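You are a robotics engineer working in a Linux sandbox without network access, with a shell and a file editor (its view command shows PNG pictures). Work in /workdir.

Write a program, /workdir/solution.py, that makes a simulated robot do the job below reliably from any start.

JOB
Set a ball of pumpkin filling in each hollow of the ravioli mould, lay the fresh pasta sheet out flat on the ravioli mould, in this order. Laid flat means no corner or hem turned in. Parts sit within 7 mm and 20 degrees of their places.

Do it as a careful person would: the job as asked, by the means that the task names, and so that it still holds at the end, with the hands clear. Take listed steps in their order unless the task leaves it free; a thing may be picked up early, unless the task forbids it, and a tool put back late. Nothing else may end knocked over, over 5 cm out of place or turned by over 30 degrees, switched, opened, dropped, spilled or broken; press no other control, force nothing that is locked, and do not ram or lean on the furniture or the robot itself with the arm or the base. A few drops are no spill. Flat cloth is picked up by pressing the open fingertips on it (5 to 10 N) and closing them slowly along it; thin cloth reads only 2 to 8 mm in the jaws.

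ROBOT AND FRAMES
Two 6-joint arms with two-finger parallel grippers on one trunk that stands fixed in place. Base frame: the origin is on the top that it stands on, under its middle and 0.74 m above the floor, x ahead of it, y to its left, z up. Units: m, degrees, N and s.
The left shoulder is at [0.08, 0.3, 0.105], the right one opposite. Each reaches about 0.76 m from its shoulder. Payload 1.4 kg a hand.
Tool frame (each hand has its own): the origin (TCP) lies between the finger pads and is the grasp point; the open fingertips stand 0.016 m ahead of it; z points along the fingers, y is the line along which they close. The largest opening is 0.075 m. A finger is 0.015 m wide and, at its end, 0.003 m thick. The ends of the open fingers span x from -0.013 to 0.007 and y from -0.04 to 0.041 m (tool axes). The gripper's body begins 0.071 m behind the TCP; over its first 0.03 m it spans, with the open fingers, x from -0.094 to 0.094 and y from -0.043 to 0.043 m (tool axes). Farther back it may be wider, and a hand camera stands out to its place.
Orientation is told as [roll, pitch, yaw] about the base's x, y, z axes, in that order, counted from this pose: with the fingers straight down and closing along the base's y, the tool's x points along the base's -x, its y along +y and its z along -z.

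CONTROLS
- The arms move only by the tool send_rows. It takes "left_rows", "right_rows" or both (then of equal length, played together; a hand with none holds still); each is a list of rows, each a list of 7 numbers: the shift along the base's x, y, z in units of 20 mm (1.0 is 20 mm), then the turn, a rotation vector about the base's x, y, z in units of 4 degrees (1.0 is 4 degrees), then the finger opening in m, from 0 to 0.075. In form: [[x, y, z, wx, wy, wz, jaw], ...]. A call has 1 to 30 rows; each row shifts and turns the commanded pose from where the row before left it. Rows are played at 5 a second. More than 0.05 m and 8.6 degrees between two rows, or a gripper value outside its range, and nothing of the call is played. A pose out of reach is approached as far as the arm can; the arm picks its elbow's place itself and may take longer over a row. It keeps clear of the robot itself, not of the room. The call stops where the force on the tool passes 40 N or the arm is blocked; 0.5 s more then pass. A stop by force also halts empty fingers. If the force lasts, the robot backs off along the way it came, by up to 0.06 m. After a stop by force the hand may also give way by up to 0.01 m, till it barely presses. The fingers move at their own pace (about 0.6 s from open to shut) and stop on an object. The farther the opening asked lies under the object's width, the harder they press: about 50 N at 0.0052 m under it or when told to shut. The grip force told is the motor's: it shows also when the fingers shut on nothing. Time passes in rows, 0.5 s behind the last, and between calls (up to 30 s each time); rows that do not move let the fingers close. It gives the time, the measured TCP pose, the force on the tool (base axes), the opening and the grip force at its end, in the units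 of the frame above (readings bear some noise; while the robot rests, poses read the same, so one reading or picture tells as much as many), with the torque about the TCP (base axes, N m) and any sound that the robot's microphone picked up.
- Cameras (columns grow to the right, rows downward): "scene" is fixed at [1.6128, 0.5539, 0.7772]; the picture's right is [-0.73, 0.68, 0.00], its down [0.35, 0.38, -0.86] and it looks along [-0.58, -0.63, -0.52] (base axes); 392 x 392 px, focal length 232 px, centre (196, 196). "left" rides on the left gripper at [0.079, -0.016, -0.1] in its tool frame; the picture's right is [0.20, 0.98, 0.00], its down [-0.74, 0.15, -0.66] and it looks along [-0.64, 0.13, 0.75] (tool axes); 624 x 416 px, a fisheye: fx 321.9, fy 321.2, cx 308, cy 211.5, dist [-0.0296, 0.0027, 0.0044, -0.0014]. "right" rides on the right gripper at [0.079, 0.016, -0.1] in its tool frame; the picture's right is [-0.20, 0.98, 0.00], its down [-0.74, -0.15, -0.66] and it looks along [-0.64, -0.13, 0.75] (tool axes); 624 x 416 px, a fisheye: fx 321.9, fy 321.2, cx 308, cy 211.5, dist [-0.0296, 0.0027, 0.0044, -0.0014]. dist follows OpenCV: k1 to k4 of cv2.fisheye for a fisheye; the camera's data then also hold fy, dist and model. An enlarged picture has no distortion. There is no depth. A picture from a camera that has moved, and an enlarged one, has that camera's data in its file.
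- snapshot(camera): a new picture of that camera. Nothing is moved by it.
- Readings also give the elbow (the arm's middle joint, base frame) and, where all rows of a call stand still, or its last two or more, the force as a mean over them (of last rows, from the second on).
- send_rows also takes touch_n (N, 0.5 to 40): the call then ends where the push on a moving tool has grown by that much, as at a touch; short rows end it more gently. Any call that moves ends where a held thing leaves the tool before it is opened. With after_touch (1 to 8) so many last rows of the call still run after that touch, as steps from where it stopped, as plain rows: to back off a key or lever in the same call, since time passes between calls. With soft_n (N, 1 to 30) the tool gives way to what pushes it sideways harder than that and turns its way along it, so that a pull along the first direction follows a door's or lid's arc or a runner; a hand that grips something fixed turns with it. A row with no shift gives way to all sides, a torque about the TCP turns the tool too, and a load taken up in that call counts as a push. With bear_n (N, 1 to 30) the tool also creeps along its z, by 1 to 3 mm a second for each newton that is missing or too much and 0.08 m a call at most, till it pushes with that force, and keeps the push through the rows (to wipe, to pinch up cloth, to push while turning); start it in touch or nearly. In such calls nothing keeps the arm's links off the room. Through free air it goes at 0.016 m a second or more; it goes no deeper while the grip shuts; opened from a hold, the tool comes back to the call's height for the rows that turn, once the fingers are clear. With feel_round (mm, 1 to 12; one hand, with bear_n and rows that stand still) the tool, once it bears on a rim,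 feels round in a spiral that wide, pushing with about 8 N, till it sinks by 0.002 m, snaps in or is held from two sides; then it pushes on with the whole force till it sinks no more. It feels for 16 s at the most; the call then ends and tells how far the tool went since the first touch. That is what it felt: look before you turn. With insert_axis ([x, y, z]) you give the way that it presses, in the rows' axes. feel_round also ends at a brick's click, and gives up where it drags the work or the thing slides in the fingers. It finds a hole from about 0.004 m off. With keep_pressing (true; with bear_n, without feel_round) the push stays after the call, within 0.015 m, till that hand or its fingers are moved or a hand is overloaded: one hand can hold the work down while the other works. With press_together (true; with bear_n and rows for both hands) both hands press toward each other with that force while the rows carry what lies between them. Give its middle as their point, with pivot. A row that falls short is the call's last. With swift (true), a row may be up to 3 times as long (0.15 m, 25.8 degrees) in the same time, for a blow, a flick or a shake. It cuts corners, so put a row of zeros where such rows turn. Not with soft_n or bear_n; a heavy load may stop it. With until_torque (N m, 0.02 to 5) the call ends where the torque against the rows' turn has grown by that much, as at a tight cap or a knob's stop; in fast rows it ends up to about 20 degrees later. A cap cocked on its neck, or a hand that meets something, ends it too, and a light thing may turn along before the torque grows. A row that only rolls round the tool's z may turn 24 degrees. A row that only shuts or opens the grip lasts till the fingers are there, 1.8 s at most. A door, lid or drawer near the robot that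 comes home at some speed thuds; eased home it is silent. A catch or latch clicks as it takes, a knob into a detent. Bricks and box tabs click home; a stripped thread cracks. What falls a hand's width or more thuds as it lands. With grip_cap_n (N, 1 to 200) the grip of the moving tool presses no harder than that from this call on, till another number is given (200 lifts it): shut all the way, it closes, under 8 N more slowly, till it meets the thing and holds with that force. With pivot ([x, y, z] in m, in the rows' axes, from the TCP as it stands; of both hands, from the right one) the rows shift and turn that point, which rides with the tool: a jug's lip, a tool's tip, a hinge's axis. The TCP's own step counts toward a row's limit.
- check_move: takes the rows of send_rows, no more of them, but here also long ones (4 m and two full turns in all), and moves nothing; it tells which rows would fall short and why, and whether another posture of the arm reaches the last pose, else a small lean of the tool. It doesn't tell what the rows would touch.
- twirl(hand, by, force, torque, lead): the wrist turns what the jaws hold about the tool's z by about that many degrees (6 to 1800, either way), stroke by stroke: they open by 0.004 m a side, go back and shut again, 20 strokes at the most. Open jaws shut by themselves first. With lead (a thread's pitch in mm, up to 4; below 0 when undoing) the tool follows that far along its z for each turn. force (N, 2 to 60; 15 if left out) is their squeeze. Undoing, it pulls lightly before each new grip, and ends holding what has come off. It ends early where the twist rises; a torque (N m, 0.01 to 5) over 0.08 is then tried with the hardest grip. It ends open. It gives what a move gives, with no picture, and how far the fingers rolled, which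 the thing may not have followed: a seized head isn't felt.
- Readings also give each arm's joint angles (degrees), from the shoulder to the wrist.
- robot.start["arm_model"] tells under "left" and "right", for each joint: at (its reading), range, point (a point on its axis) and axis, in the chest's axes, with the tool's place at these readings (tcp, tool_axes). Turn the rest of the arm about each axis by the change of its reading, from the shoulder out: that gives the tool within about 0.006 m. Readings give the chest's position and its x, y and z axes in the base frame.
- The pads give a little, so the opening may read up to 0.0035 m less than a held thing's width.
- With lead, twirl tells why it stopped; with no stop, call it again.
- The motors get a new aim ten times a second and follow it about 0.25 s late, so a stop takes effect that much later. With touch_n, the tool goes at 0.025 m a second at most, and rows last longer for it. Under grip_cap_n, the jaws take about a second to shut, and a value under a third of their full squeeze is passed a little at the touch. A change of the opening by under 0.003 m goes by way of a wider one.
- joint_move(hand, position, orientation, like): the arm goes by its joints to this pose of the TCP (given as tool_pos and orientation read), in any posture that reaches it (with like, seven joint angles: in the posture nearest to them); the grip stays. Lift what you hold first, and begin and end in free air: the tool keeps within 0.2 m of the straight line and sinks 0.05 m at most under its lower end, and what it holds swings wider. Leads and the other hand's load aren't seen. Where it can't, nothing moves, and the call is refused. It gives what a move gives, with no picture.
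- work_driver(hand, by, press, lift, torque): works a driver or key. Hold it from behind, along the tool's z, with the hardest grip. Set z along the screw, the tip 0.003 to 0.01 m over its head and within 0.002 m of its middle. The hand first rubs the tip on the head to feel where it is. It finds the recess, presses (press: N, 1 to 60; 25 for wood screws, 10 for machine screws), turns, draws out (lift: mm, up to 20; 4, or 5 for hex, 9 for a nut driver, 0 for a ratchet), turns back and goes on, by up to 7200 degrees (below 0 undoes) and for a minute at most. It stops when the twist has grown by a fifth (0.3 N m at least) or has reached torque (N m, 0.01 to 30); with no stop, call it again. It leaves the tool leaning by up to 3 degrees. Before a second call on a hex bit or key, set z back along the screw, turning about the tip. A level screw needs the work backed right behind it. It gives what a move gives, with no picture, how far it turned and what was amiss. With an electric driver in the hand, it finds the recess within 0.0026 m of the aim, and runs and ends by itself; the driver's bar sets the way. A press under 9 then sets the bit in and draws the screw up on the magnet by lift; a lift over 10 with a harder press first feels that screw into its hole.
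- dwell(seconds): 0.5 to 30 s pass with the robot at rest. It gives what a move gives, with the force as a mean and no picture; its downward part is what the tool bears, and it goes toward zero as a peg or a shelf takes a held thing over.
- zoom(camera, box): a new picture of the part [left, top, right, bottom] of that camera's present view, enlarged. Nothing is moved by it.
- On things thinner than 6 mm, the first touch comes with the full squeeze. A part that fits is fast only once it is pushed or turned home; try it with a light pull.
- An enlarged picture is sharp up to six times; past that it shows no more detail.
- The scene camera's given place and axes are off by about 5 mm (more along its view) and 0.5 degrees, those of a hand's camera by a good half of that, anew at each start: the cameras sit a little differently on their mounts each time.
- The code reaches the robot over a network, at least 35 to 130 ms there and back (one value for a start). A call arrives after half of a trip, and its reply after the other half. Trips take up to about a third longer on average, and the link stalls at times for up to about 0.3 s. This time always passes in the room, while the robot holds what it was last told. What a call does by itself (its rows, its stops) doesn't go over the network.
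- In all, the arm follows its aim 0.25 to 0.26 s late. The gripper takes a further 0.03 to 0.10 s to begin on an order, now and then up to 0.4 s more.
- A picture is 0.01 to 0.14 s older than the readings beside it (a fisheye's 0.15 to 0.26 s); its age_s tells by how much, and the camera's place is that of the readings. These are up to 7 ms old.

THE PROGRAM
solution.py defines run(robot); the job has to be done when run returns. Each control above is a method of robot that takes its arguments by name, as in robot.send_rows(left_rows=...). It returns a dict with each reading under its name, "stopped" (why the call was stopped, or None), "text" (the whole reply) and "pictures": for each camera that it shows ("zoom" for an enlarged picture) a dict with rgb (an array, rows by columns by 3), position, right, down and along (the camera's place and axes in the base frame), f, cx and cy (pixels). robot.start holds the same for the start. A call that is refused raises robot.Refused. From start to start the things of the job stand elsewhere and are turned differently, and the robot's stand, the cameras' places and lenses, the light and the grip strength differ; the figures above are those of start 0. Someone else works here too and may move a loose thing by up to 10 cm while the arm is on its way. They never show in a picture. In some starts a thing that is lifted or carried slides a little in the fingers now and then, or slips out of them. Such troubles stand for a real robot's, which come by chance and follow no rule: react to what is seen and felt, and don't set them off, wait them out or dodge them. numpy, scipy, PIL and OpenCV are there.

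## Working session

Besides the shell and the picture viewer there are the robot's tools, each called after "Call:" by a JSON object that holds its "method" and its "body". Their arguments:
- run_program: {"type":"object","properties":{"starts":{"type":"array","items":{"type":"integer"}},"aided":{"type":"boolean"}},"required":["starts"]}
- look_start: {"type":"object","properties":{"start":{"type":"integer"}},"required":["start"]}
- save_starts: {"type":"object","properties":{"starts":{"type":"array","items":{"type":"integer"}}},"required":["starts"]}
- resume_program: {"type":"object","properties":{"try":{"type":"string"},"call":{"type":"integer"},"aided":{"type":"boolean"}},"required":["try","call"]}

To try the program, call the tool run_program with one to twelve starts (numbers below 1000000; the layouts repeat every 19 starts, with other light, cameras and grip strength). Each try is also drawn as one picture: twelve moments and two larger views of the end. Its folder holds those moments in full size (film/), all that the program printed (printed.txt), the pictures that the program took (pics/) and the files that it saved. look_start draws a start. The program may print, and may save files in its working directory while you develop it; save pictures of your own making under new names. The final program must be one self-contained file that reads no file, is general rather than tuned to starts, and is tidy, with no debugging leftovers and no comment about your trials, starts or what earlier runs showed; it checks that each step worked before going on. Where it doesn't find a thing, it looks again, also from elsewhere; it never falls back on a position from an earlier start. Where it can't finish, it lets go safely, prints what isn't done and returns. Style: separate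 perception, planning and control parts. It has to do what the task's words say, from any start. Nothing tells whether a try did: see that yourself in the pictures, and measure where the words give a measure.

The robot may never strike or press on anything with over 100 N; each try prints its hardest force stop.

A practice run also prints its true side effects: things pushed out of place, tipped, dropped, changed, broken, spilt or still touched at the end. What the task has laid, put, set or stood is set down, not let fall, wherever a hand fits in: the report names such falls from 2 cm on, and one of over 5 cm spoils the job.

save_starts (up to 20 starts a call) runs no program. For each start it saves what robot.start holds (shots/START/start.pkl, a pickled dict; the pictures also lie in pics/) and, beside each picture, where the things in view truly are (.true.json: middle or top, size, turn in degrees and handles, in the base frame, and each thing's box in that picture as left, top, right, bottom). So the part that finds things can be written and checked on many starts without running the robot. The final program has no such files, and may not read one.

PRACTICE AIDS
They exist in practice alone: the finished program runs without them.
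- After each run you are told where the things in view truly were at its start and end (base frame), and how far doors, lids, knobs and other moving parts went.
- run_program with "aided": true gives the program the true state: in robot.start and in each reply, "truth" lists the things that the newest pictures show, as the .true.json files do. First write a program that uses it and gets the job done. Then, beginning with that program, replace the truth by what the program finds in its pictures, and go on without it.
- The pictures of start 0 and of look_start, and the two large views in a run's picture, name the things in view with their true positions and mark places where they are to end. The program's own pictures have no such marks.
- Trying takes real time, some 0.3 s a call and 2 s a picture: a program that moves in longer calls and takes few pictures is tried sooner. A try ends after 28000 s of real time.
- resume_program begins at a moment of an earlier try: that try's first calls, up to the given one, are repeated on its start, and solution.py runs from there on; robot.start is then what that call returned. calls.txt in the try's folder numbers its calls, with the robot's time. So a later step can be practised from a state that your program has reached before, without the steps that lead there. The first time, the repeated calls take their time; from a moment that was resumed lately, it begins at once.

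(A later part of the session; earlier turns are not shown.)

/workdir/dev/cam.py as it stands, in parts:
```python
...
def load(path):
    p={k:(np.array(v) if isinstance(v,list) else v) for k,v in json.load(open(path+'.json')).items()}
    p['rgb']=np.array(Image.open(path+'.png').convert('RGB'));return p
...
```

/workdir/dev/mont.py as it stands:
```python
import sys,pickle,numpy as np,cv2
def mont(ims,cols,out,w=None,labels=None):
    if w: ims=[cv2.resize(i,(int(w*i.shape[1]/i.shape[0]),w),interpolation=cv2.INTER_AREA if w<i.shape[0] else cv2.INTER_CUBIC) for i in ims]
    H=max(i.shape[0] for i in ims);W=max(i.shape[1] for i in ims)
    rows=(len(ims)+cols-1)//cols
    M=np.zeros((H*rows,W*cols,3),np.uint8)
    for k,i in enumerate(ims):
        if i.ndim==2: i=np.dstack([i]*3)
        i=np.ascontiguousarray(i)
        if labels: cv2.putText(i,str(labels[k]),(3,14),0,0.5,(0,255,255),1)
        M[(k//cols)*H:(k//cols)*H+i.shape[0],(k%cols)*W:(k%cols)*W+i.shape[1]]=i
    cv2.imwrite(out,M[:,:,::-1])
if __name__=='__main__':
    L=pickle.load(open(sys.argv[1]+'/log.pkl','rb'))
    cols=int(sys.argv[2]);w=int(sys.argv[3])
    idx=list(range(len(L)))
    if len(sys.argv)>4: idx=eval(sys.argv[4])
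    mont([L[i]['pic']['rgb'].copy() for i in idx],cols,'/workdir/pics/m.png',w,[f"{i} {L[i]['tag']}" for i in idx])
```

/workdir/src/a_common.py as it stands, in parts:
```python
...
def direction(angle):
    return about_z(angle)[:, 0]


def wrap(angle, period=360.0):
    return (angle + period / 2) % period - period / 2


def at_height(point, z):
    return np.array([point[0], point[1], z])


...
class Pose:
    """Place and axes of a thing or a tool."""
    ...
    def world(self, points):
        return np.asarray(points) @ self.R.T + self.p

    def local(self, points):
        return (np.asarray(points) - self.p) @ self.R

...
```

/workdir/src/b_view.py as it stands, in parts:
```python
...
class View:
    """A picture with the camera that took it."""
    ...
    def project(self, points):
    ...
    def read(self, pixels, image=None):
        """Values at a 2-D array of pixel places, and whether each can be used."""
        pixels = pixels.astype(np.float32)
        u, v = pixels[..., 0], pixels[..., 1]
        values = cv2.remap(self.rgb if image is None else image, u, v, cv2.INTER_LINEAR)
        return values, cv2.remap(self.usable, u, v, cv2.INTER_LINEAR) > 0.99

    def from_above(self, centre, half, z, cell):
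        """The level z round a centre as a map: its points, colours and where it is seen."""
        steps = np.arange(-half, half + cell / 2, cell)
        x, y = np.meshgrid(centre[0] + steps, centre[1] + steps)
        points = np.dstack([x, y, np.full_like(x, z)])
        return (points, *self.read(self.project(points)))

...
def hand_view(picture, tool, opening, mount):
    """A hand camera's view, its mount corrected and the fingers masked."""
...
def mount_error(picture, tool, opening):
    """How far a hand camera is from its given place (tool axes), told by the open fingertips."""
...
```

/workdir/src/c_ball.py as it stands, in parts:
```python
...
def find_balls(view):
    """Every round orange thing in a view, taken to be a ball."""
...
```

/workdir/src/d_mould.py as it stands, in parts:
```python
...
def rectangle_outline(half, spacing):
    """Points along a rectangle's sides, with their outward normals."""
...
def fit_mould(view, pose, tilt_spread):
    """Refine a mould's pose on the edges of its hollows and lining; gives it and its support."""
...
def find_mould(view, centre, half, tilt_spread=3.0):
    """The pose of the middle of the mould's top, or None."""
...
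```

Call:
{"method": "run_program", "body": {"starts": [1,8,12,14,6,13], "aided": true}}

```text
start 1: the program ran to its end; ended at 33 s after 27 calls; force stops 0; side effects: none; picture: runs/008_start1/film.png
truly, at the start (base frame, m): ravioli mould middle [0.206, 0.22, 0.013], turned -95.0 degrees; pumpkin filling ball middle [0.104, 0.591, 0.018], turned -90.0 degrees; pumpkin filling ball middle [0.102, 0.52, 0.018], turned -137.0 degrees; pumpkin filling ball middle [0.092, 0.455, 0.018], turned 102.0 degrees; pumpkin filling ball middle [0.178, 0.579, 0.018], turned 169.0 degrees; pumpkin filling ball middle [0.175, 0.516, 0.018], turned 48.0 degrees; pumpkin filling ball middle [0.165, 0.45, 0.018], turned -98.0 degrees; fresh pasta sheet middle [0.131, -0.076, 0.016], its own corners [[0.069, 0.018, 0.001], [0.07, -0.172, 0.001], [0.191, -0.166, 0.029], [0.191, 0.018, 0.032]], 95% lying open; ravioli mould top [0.206, 0.22, 0.026], turned -95.0 degrees; pasta board middle [0.187, -0.112, 0.014], turned -109.0 degrees; white platter middle [0.136, 0.518, 0.006], turned -95.0 degrees
truly, at the end (base frame, m): ravioli mould middle [0.206, 0.22, 0.013], turned -95.0 degrees; pumpkin filling ball middle [0.104, 0.591, 0.018], turned -90.0 degrees; pumpkin filling ball middle [0.102, 0.52, 0.018], turned -137.0 degrees; pumpkin filling ball middle [0.092, 0.455, 0.018], turned 102.0 degrees; pumpkin filling ball middle [0.178, 0.579, 0.018], turned 169.0 degrees; pumpkin filling ball middle [0.175, 0.516, 0.018], turned 48.0 degrees; pumpkin filling ball middle [0.165, 0.45, 0.018], turned -98.0 degrees; fresh pasta sheet middle [0.131, -0.076, 0.016], its own corners [[0.069, 0.018, 0.001], [0.07, -0.172, 0.001], [0.191, -0.166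, 0.029], [0.191, 0.018, 0.032]], 95% lying open; ravioli mould top [0.206, 0.22, 0.026], turned -95.0 degrees; pasta board middle [0.187, -0.112, 0.014], turned -109.0 degrees
   sheet smould [0.131, -0.076, 0.016] [[0.069, 0.018, 0.001], [0.07, -0.172, 0.001], [0.191, -0.166, 0.029], [0.191, 0.018, 0.032]] 0.95
   sheet ssheet [0.131, -0.076, 0.016] [[0.069, 0.018, 0.001], [0.07, -0.172, 0.001], [0.191, -0.166, 0.029], [0.191, 0.018, 0.032]] 0.95

start 8: the program ran to its end; ended at 30 s after 27 calls; force stops 0; side effects: none; picture: runs/008_start8/film.png
truly, at the start (base frame, m): ravioli mould middle [0.403, 0.08, 0.013], turned 42.0 degrees; pumpkin filling ball middle [0.156, -0.21, 0.018], turned 50.0 degrees; pumpkin filling ball middle [0.203, -0.158, 0.018], turned 2.0 degrees; pumpkin filling ball middle [0.253, -0.114, 0.018], turned -118.0 degrees; pumpkin filling ball middle [0.107, -0.153, 0.018], turned -51.0 degrees; pumpkin filling ball middle [0.15, -0.107, 0.018], turned -173.0 degrees; pumpkin filling ball middle [0.2, -0.063, 0.018], turned 42.0 degrees; fresh pasta sheet middle [0.596, 0.287, 0.019], its own corners [[0.571, 0.176, 0.001], [0.706, 0.31, 0.001], [0.619, 0.395, 0.029], [0.488, 0.265, 0.029]], 96% lying open; ravioli mould top [0.403, 0.08, 0.026], turned 42.0 degrees; pasta board middle [0.553, 0.316, 0.014], turned 57.0 degrees; white platter middle [0.179, -0.134, 0.006], turned 44.0 degrees
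truly, at the end (base frame, m): ravioli mould middle [0.403, 0.08, 0.013], turned 42.0 degrees; pumpkin filling ball middle [0.156, -0.21, 0.018], turned 50.0 degrees; pumpkin filling ball middle [0.203, -0.158, 0.018], turned 2.0 degrees; pumpkin filling ball middle [0.253, -0.114, 0.018], turned -118.0 degrees; pumpkin filling ball middle [0.107, -0.153, 0.018], turned -51.0 degrees; pumpkin filling ball middle [0.15, -0.107, 0.018], turned -173.0 degrees; pumpkin filling ball middle [0.2, -0.063, 0.018], turned 42.0 degrees; fresh pasta sheet middle [0.596, 0.287, 0.019], its own corners [[0.571, 0.176, 0.001], [0.706, 0.31, 0.001], [0.619, 0.395, 0.029], [0.488, 0.265, 0.029]], 96% lying open; ravioli mould top [0.403, 0.08, 0.026], turned 42.0 degrees; pasta board middle [0.553, 0.316, 0.014], turned 57.0 degrees; white platter middle [0.179, -0.134, 0.006], turned 44.0 degrees
   sheet smould [0.596, 0.287, 0.019] [[0.571, 0.176, 0.001], [0.706, 0.31, 0.001], [0.619, 0.395, 0.029], [0.488, 0.265, 0.029]] 0.96
   sheet ssheet [0.596, 0.287, 0.019] [[0.571, 0.176, 0.001], [0.706, 0.31, 0.001], [0.619, 0.395, 0.029], [0.488, 0.265, 0.029]] 0.96

start 12: the program ran to its end; ended at 30 s after 27 calls; force stops 0; side effects: none; picture: runs/008_start12/film.png
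truly, at the start (base frame, m): ravioli mould middle [0.38, 0.093, 0.013], turned 32.0 degrees; pumpkin filling ball middle [0.25, -0.099, 0.018], turned -114.0 degrees; fresh pasta sheet middle [0.597, 0.287, 0.016], its own corners [[0.576, 0.177, 0.001], [0.71, 0.312, 0.007], [0.617, 0.393, 0.029], [0.487, 0.266, 0.022]], 96% lying open; ravioli mould top [0.38, 0.093, 0.026], turned 32.0 degrees; pasta board middle [0.578, 0.351, 0.014], turned 18.0 degrees; white platter middle [0.177, -0.124, 0.006], turned 49.0 degrees
truly, at the end (base frame, m): ravioli mould middle [0.38, 0.093, 0.013], turned 32.0 degrees; pumpkin filling ball middle [0.25, -0.099, 0.018], turned -114.0 degrees; fresh pasta sheet middle [0.597, 0.287, 0.016], its own corners [[0.576, 0.177, 0.001], [0.71, 0.312, 0.007], [0.617, 0.393, 0.029], [0.487, 0.266, 0.022]], 96% lying open; ravioli mould top [0.38, 0.093, 0.026], turned 32.0 degrees; pasta board middle [0.578, 0.351, 0.014], turned 18.0 degrees; white platter middle [0.177, -0.124, 0.006], turned 49.0 degrees
   sheet smould [0.597, 0.287, 0.016] [[0.576, 0.177, 0.001], [0.71, 0.312, 0.007], [0.617, 0.393, 0.029], [0.487, 0.266, 0.022]] 0.96
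   sheet ssheet [0.597, 0.287, 0.016] [[0.576, 0.177, 0.001], [0.71, 0.312, 0.007], [0.617, 0.393, 0.029], [0.487, 0.266, 0.022]] 0.96

start 14: the program ran to its end; ended at 34 s after 27 calls; force stops 0; side effects: none; picture: runs/008_start14/film.png
truly, at the start (base frame, m): ravioli mould middle [0.192, 0.179, 0.013], turned -86.0 degrees; pumpkin filling ball middle [0.091, 0.585, 0.018], turned -84.0 degrees; pumpkin filling ball middle [0.096, 0.514, 0.018], turned -132.0 degrees; pumpkin filling ball middle [0.092, 0.448, 0.018], turned 108.0 degrees; pumpkin filling ball middle [0.167, 0.58, 0.018], turned 174.0 degrees; pumpkin filling ball middle [0.169, 0.517, 0.018], turned 53.0 degrees; pumpkin filling ball middle [0.166, 0.45, 0.018], turned -93.0 degrees; fresh pasta sheet middle [0.131, -0.075, 0.018], its own corners [[0.069, 0.02, 0.001], [0.071, -0.17, 0.001], [0.192, -0.166, 0.029], [0.191, 0.014, 0.015]], 97% lying open; ravioli mould top [0.192, 0.179, 0.026], turned -86.0 degrees; pasta board middle [0.187, -0.12, 0.014], turned -88.0 degrees; white platter middle [0.13, 0.515, 0.006], turned -90.0 degrees
truly, at the end (base frame, m): ravioli mould middle [0.192, 0.179, 0.013], turned -86.0 degrees; pumpkin filling ball middle [0.091, 0.585, 0.018], turned -84.0 degrees; pumpkin filling ball middle [0.096, 0.514, 0.018], turned -132.0 degrees; pumpkin filling ball middle [0.092, 0.448, 0.018], turned 108.0 degrees; pumpkin filling ball middle [0.167, 0.58, 0.018], turned 174.0 degrees; pumpkin filling ball middle [0.169, 0.517, 0.018], turned 53.0 degrees; pumpkin filling ball middle [0.166, 0.45, 0.018], turned -93.0 degrees; fresh pasta sheet middle [0.131, -0.075, 0.018], its own corners [[0.069, 0.02, 0.001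], [0.071, -0.17, 0.001], [0.192, -0.166, 0.029], [0.191, 0.014, 0.015]], 97% lying open; ravioli mould top [0.192, 0.179, 0.026], turned -86.0 degrees; pasta board middle [0.187, -0.12, 0.014], turned -88.0 degrees
   sheet smould [0.131, -0.075, 0.018] [[0.069, 0.02, 0.001], [0.071, -0.17, 0.001], [0.192, -0.166, 0.029], [0.191, 0.014, 0.015]] 0.97
   sheet ssheet [0.131, -0.075, 0.018] [[0.069, 0.02, 0.001], [0.071, -0.17, 0.001], [0.192, -0.166, 0.029], [0.191, 0.014, 0.015]] 0.97

start 6: the program ran to its end; ended at 31 s after 27 calls; force stops 0; side effects: none; picture: runs/008_start6/film.png
truly, at the start (base frame, m): ravioli mould middle [0.396, 0.1, 0.013], turned 42.0 degrees; pumpkin filling ball middle [0.195, -0.056, 0.018], turned 49.0 degrees; fresh pasta sheet middle [0.598, 0.287, 0.024], its own corners [[0.578, 0.18, 0.001], [0.703, 0.309, 0.001], [0.617, 0.396, 0.029], [0.494, 0.266, 0.001]], 98% lying open; ravioli mould top [0.396, 0.1, 0.026], turned 42.0 degrees; pasta board middle [0.615, 0.334, 0.014], turned 76.0 degrees; white platter middle [0.183, -0.129, 0.006], turned 52.0 degrees
truly, at the end (base frame, m): ravioli mould middle [0.396, 0.1, 0.013], turned 42.0 degrees; pumpkin filling ball middle [0.195, -0.056, 0.018], turned 49.0 degrees; fresh pasta sheet middle [0.598, 0.287, 0.024], its own corners [[0.578, 0.18, 0.001], [0.703, 0.309, 0.001], [0.617, 0.396, 0.029], [0.494, 0.266, 0.001]], 98% lying open; pasta board middle [0.615, 0.334, 0.014], turned 76.0 degrees; white platter middle [0.183, -0.129, 0.006], turned 52.0 degrees
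   sheet smould [0.598, 0.287, 0.024] [[0.578, 0.18, 0.001], [0.703, 0.309, 0.001], [0.617, 0.396, 0.029], [0.494, 0.266, 0.001]] 0.98
   sheet ssheet [0.598, 0.287, 0.024] [[0.578, 0.18, 0.001], [0.703, 0.309, 0.001], [0.617, 0.396, 0.029], [0.494, 0.266, 0.001]] 0.98

start 13: the program ran to its end; ended at 33 s after 27 calls; force stops 0; side effects: none; picture: runs/008_start13/film.png
truly, at the start (base frame, m): ravioli mould middle [0.401, 0.094, 0.013], turned 39.0 degrees; pumpkin filling ball middle [0.262, -0.127, 0.018], turned -120.0 degrees; fresh pasta sheet middle [0.598, 0.286, 0.026], its own corners [[0.577, 0.172, 0.029], [0.711, 0.307, 0.028], [0.62, 0.394, 0.016], [0.494, 0.261, 0.003]], 98% lying open; ravioli mould top [0.401, 0.094, 0.026], turned 39.0 degrees; pasta board middle [0.595, 0.254, 0.014], turned 50.0 degrees; white platter middle [0.187, -0.143, 0.006], turned 42.0 degrees
truly, at the end (base frame, m): ravioli mould middle [0.401, 0.094, 0.013], turned 39.0 degrees; pumpkin filling ball middle [0.262, -0.127, 0.018], turned -120.0 degrees; fresh pasta sheet middle [0.598, 0.286, 0.026], its own corners [[0.577, 0.172, 0.029], [0.711, 0.307, 0.028], [0.62, 0.394, 0.016], [0.494, 0.261, 0.003]], 98% lying open; ravioli mould top [0.401, 0.094, 0.026], turned 39.0 degrees; pasta board middle [0.595, 0.254, 0.014], turned 50.0 degrees; white platter middle [0.187, -0.143, 0.006], turned 42.0 degrees
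   ! ['the left forearm leant on something, up to 14 N']
   ! ['the left forearm leant on something, up to 9 N']
   ! ['the left forearm leant on something, up to 6 N']
   sheet smould [0.598, 0.286, 0.026] [[0.577, 0.172, 0.029], [0.711, 0.307, 0.028], [0.62, 0.394, 0.016], [0.494, 0.261, 0.003]] 0.98
   sheet ssheet [0.598, 0.286, 0.026] [[0.577, 0.172, 0.029], [0.711, 0.307, 0.028], [0.62, 0.394, 0.016], [0.494, 0.261, 0.003]] 0.98
```

```bash
cd /workdir && cat runs/008_start13/calls.txt | head -30 | tr '\n' ';'; cat > dev/ld.py <<'EOF'
import sys,glob,pickle,time,json
sys.path.insert(0,'/workdir/dev')
exec(''.join(open(f).read() for f in sorted(glob.glob('/workdir/src/*.py'))))
from mont import mont
np.set_printoptions(precision=1,suppress=True,linewidth=200)
def truth_of(s):
    return json.load(open(f'/workdir/shots/{s%19}/pics/000_scene.true.json'))['things']
def th(T,n): return [t for t in T if t['name']==n]
def draw(im,view,P,col=(0,0,255),r=1):
    for u,v in view.project(np.array(P).reshape(-1,3)):
        if abs(u)<5000 and abs(v)<5000: cv2.circle(im,(int(round(u)),int(round(v))),r,col,-1)
def draw_mould(im,view,m):
    sp=np.array([direction(a) for a in range(0,360,30)])
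    draw(im,view,m.world((HOLLOWS[:,None]+HOLLOW_RADIUS*sp).reshape(-1,3)));draw(im,view,m.world(rectangle_outline(LINING,0.012)[0]))
EOF
cat > /tmp/t.py <<'EOF'
exec(open('/workdir/dev/ld.py').read())
for s in (1,8,12,14,6,13):
    L=pickle.load(open(f'runs/008_start{s}/log.pkl','rb'))
    ms=[mount_error(l['pic'],Pose(l['p'],l['R']),l['w']) if l['cam']=='left' else None for l in L]
    ok=[m for m,l in zip(ms,L) if m is not None and l['w']>0.07];mt=np.median(ok,0)
    print('start',s,'mount',mt*1000,np.std(ok,0)*1000,len(ok),'narrow',None if ms[5] is None else (ms[5]-mt)*1000,'camloc sd',np.std([Pose(l['p'],l['R']).local(l['pic']['position']) for l in L[:-2]],0)*1000)
    M=th(truth_of(s),'ravioli mould')[0]
    B=np.array([b['centre'] for l in L for b in th(l['truth'],'pumpkin filling ball')])
    for i,l in enumerate(L):
        if l['tag']=='jaw':continue
        v=hand_view(l['pic'],Pose(l['p'],l['R']),l['w'],mt) if l['cam']=='left' else View(l['pic'])
        t=time.time();m=find_mould(v,[0.3,0.15],0.5);t1=time.time()-t
        o=''
        if m is not None:
            o=f"mould {(m.p-at_height(M['centre'],0.026))*1000} yaw {wrap(m.yaw-M['yaw'],180):.1f} tilt {np.degrees(m.R[:2,2])} sup {fit_mould(v,m,3)[1]:.2f}"
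        bs=find_balls(v);bs=[b for b in bs if abs(b.p[2]-0.018)<0.06]
        if bs:
            E=np.array([b.p-B[np.linalg.norm(B-b.p,axis=1).argmin()] for b in bs])*1000
            o+=f" balls {len(bs)} {np.median(E,0)} sd {E.std(0)}"
        if o: print('  ',i,l['tag'],o)
EOF
python3 /tmp/t.py
```

```text
1 3.4 s send_rows;2 3.5 s snapshot;3 6.8 s send_rows;4 6.9 s snapshot;5 10.0 s send_rows;6 10.1 s snapshot;7 12.8 s send_rows;8 12.9 s snapshot;9 14.6 s send_rows;10 14.7 s snapshot;11 16.8 s send_rows;12 16.9 s snapshot;13 19.1 s send_rows;14 19.2 s snapshot;15 20.6 s send_rows;16 23.6 s send_rows;17 23.8 s snapshot;18 25.4 s send_rows;19 25.5 s snapshot;20 26.6 s send_rows;21 29.1 s send_rows;22 29.2 s snapshot;23 30.8 s send_rows;24 30.9 s snapshot;25 32.2 s send_rows;26 32.3 s zoom;27 32.5 s zoom;start 1 mount [-0.2  3.5  0.4] [0.5 0.2 0.2] 7 narrow [ 1.5 -0.1 -2.1] camloc sd [0.6 0.2 0.1]
   0 survey  balls 6 [-11.3  17.1   9.1] sd [0.9 1.3 2.7]
   1 survey mould [ 5.   0.9 -0.4] yaw -0.0 tilt [-2.3 -0.2] sup 0.72 balls 3 [ 2.8 -3.   2. ] sd [0.4 1.2 0.4]
   2 survey mould [ -8.1 -14.   -0.2] yaw -0.3 tilt [-0.5  3.4] sup 0.77
   3 platter  balls 6 [-9.5 16.8  8.3] sd [0.9 1.4 3. ]
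   4 platter  balls 5 [-8.2 14.5  4.2] sd [0.9 1.5 3.2]
   7 mould mould [ 3.5 -3.9  2.5] yaw 0.1 tilt [-2.1  0.6] sup 0.77 balls 2 [ 1.  -8.3  0.3] sd [0.7 1.2 0.2]
   8 mould mould [-0.2 -4.1  0.4] yaw -0.1 tilt [-2.3  0.9] sup 0.78
   11 smould mould [-20.  -13.4   4.9] yaw -0.3 tilt [0.9 0.4] sup 0.85
   12 ssheet mould [-26.  -23.2 -14. ] yaw -0.4 tilt [1.5 2.9] sup 0.50
start 8 mount [-0.8  4.6 -0. ] [0.3 0.3 0.5] 7 narrow [ 3.5 -0.5 -5.4] camloc sd [0.2 0.3 0.4]
   2 survey mould [ -3.2 -27.6   6.4] yaw -2.3 tilt [-0.7  3.6] sup 0.69
   3 platter mould [-40.  -21.5  -5.5] yaw 88.0 tilt [-1.5  5.1] sup 0.72 balls 6 [ -6.9 -15.9  14.1] sd [1.5 2.6 3.1]
   4 platter  balls 5 [ -7.2 -13.9   9.9] sd [1.6 1.9 1.9]
   7 mould mould [  2.9 -10.9   4.8] yaw -1.7 tilt [-2.6  1.4] sup 0.92 balls 1 [-0.4 -1.6  6.5] sd [0. 0. 0.]
   8 mould mould [-0.4 -8.7  1.8] yaw -1.4 tilt [-2.7  1. ] sup 0.82
   11 smould mould [ 9.1  1.7 10.2] yaw -0.5 tilt [1.5 0. ] sup 0.52 balls 1 [14.9 21.8 40.7] sd [0. 0. 0.]
start 12 mount [ 2.5  4.3 -0. ] [1.4 0.8 1.8] 8 narrow [ 2.5 -0.2 -3.7] camloc sd [0.2 0.2 0.1]
   1 survey mould [14.2 12.1 -1.3] yaw 4.4 tilt [0.3 1.4] sup 0.53 balls 1 [ 73.4 -99.  -54.8] sd [0. 0. 0.]
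   2 survey mould [-0.5 30.5 -8.8] yaw 4.5 tilt [ 1.3 -0.1] sup 0.76 balls 2 [10.1 17.8 -0.1] sd [2.8 2.7 0.6]
   3 platter mould [-22.6  21.2  -5.4] yaw 4.6 tilt [1.7 0.5] sup 0.59 balls 6 [-3.9  7.9  5.5] sd [4.6 3.5 1.6]
   4 platter  balls 6 [-4.8  6.5  5.3] sd [4.8 3.5 1.2]
   7 mould mould [-2.4  2.4 -0.3] yaw 4.3 tilt [1.1 0.9] sup 0.93 balls 2 [12.6 -5.2  8.9] sd [0.8 2.2 0.7]
   8 mould mould [-2.5  1.9 -0.8] yaw 4.6 tilt [1.  0.8] sup 0.89
   11 smould mould [  4.2 -20.5   0.6] yaw 0.4 tilt [0.  0.1] sup 0.86 balls 3 [-12.   34.9  19.7] sd [23.3 22.   2. ]
   12 ssheet mould [  3.2 -21.    0.1] yaw 0.5 tilt [0.2 0.2] sup 0.83
start 14 mount [-4.5  3.4  5.6] [0.5 0.2 0.3] 9 narrow [ 2.2 -0.1 -2.3] camloc sd [0.5 0.2 0.2]
   0 survey  balls 6 [-4.9  9.9  8.4] sd [2.8 2.3 1.4]
   1 survey mould [ 5.7 -2.   0.3] yaw 2.7 tilt [-1.4  0. ] sup 0.71 balls 2 [-9.3 -7.   1.5] sd [1.4 0.3 0.6]
   2 survey mould [-11.3  -1.3  -0.4] yaw 2.4 tilt [0.4 1.5] sup 0.75
   3 platter  balls 6 [-3.7  9.9  7.9] sd [3.  2.5 1.6]
   4 platter  balls 5 [0.2 8.7 5.1] sd [2.9 1.9 2. ]
   7 mould mould [-1.3 -3.1  2.1] yaw 2.6 tilt [-0.2  1. ] sup 0.74
   8 mould mould [-4.3 -4.   0.5] yaw 2.6 tilt [-0.7  1. ] sup 0.76
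   11 smould mould [ 1.6  4.1 -2.1] yaw -0.5 tilt [ 0.1 -0.2] sup 0.91
   12 ssheet mould [ 32.9 -28.1  -5.4] yaw 88.9 tilt [ 0.8 -0.7] sup 0.70
start 6 mount [-0.1  0.1 -1.4] [0.3 0.4 0.1] 4 narrow None camloc sd [0.2 0.4 0.2]
   1 survey mould [ -9.6  -0.3 -14.4] yaw -1.9 tilt [ 2.1 -1.8] sup 0.70
   2 survey mould [13.  -2.9  0. ] yaw -2.1 tilt [ 0.  -1.5] sup 0.65
   3 platter mould [-24.9   6.9   8.2] yaw 87.7 tilt [-0.4 -0.7] sup 0.57 balls 6 [ 7.8 13.7  8. ] sd [1.7 2.2 1.4]
   4 platter  balls 6 [7.  9.9 9.5] sd [1.8 2.5 1.2]
   7 mould mould [-1.5  7.4 -0.8] yaw -2.0 tilt [ 1.6 -2. ] sup 0.93 balls 1 [-8.4 17.9  0.2] sd [0. 0. 0.]
   8 mould mould [1.2 5.8 0.9] yaw -2.0 tilt [ 1.7 -1.9] sup 0.89
   10 sheet  balls 1 [390.3 150.5  35.7] sd [0. 0. 0.]
   11 smould  balls 2 [ 5.5 22.4 19.1] sd [0.3 0.9 0.5]
start 13 mount [ 0.3  1.4 -2.1] [0.6 0.3 0.1] 7 narrow [ 2.3 -0.7 -2.7] camloc sd [0.6 0.3 0.1]
   2 survey mould [ 3.8  8.7 -7.9] yaw 0.1 tilt [ 1.5 -1.8] sup 0.95
   3 platter  balls 6 [ 1.7 11.8  5.4] sd [1.2 1.  1.4]
   4 platter  balls 6 [3.5 8.7 5.6] sd [ 4.1 17.2 18.6]
   7 mould mould [-2.8  3.2 -0.6] yaw 0.1 tilt [ 2.3 -0.4] sup 0.92 balls 2 [-3.2 10.7  9.5] sd [1.3 0.8 2. ]
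   8 mould mould [-0.6  2.6  0.7] yaw 0.2 tilt [ 2.3 -0.4] sup 0.90
   10 sheet  balls 1 [379.3 185.   44.2] sd [0. 0. 0.]
   11 smould mould [-12.6 -12.5 -11.9] yaw 0.1 tilt [0.8 1.9] sup 0.50
```

View /workdir/runs/008_start13/film.png

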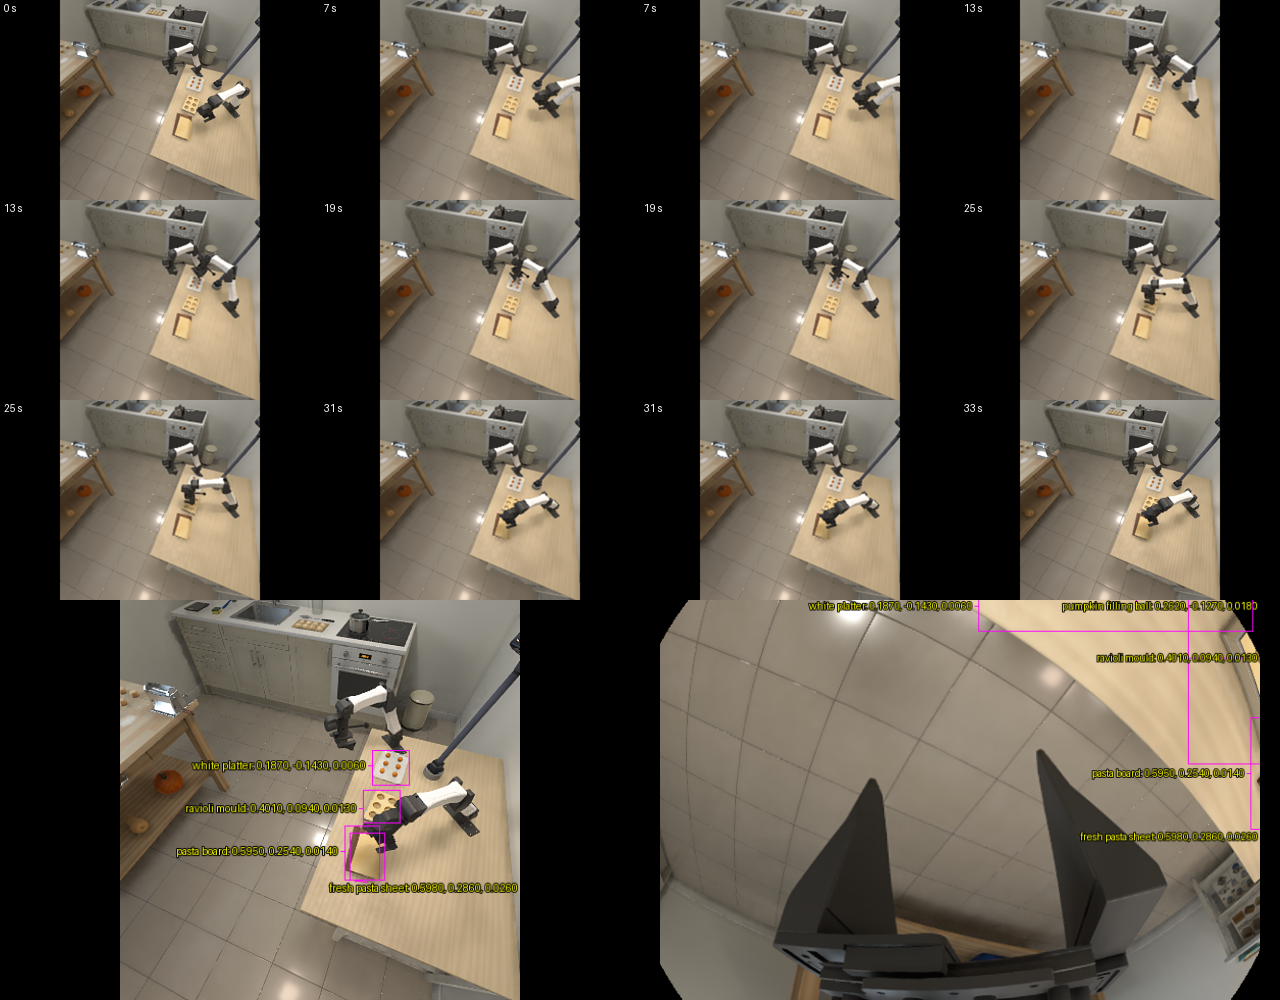

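```bash
cd /workdir && cat > /tmp/t2.py <<'EOF'
exec(open('/workdir/dev/ld.py').read())
from PIL import Image
fs=sorted(glob.glob('runs/008_start13/film/*.png'));print(fs[:4])
ims=[np.array(Image.open(fs[1]).convert('RGB'))]
for s in (13,5,8,9,1):
    d=pickle.load(open(f'shots/{s}/start.pkl','rb'));v=View(d['pictures']['scene'])
    P,c,seen=v.from_above([0.25,0.2],0.75,0.0,0.0035)
    im=c.astype(np.uint8).copy()
    for x in np.arange(-0.4,1.01,0.2):
        k=int((x+0.5)/0.0035);im[:,k]=(0,0,255) if abs(x)<1e-6 else im[:,k]//2
        k=int((x+0.55)/0.0035)
        if k<im.shape[0]: im[k]=(0,0,255) if abs(x)<1e-6 else im[k]//2
    ims.append(im[::-1].copy())
mont(ims,3,'pics/m.png',430)
EOF
python3 /tmp/t2.py
```

```text
['runs/008_start13/film/00_0s.png', 'runs/008_start13/film/01_7s.png', 'runs/008_start13/film/02_7s.png', 'runs/008_start13/film/03_13s.png']
```

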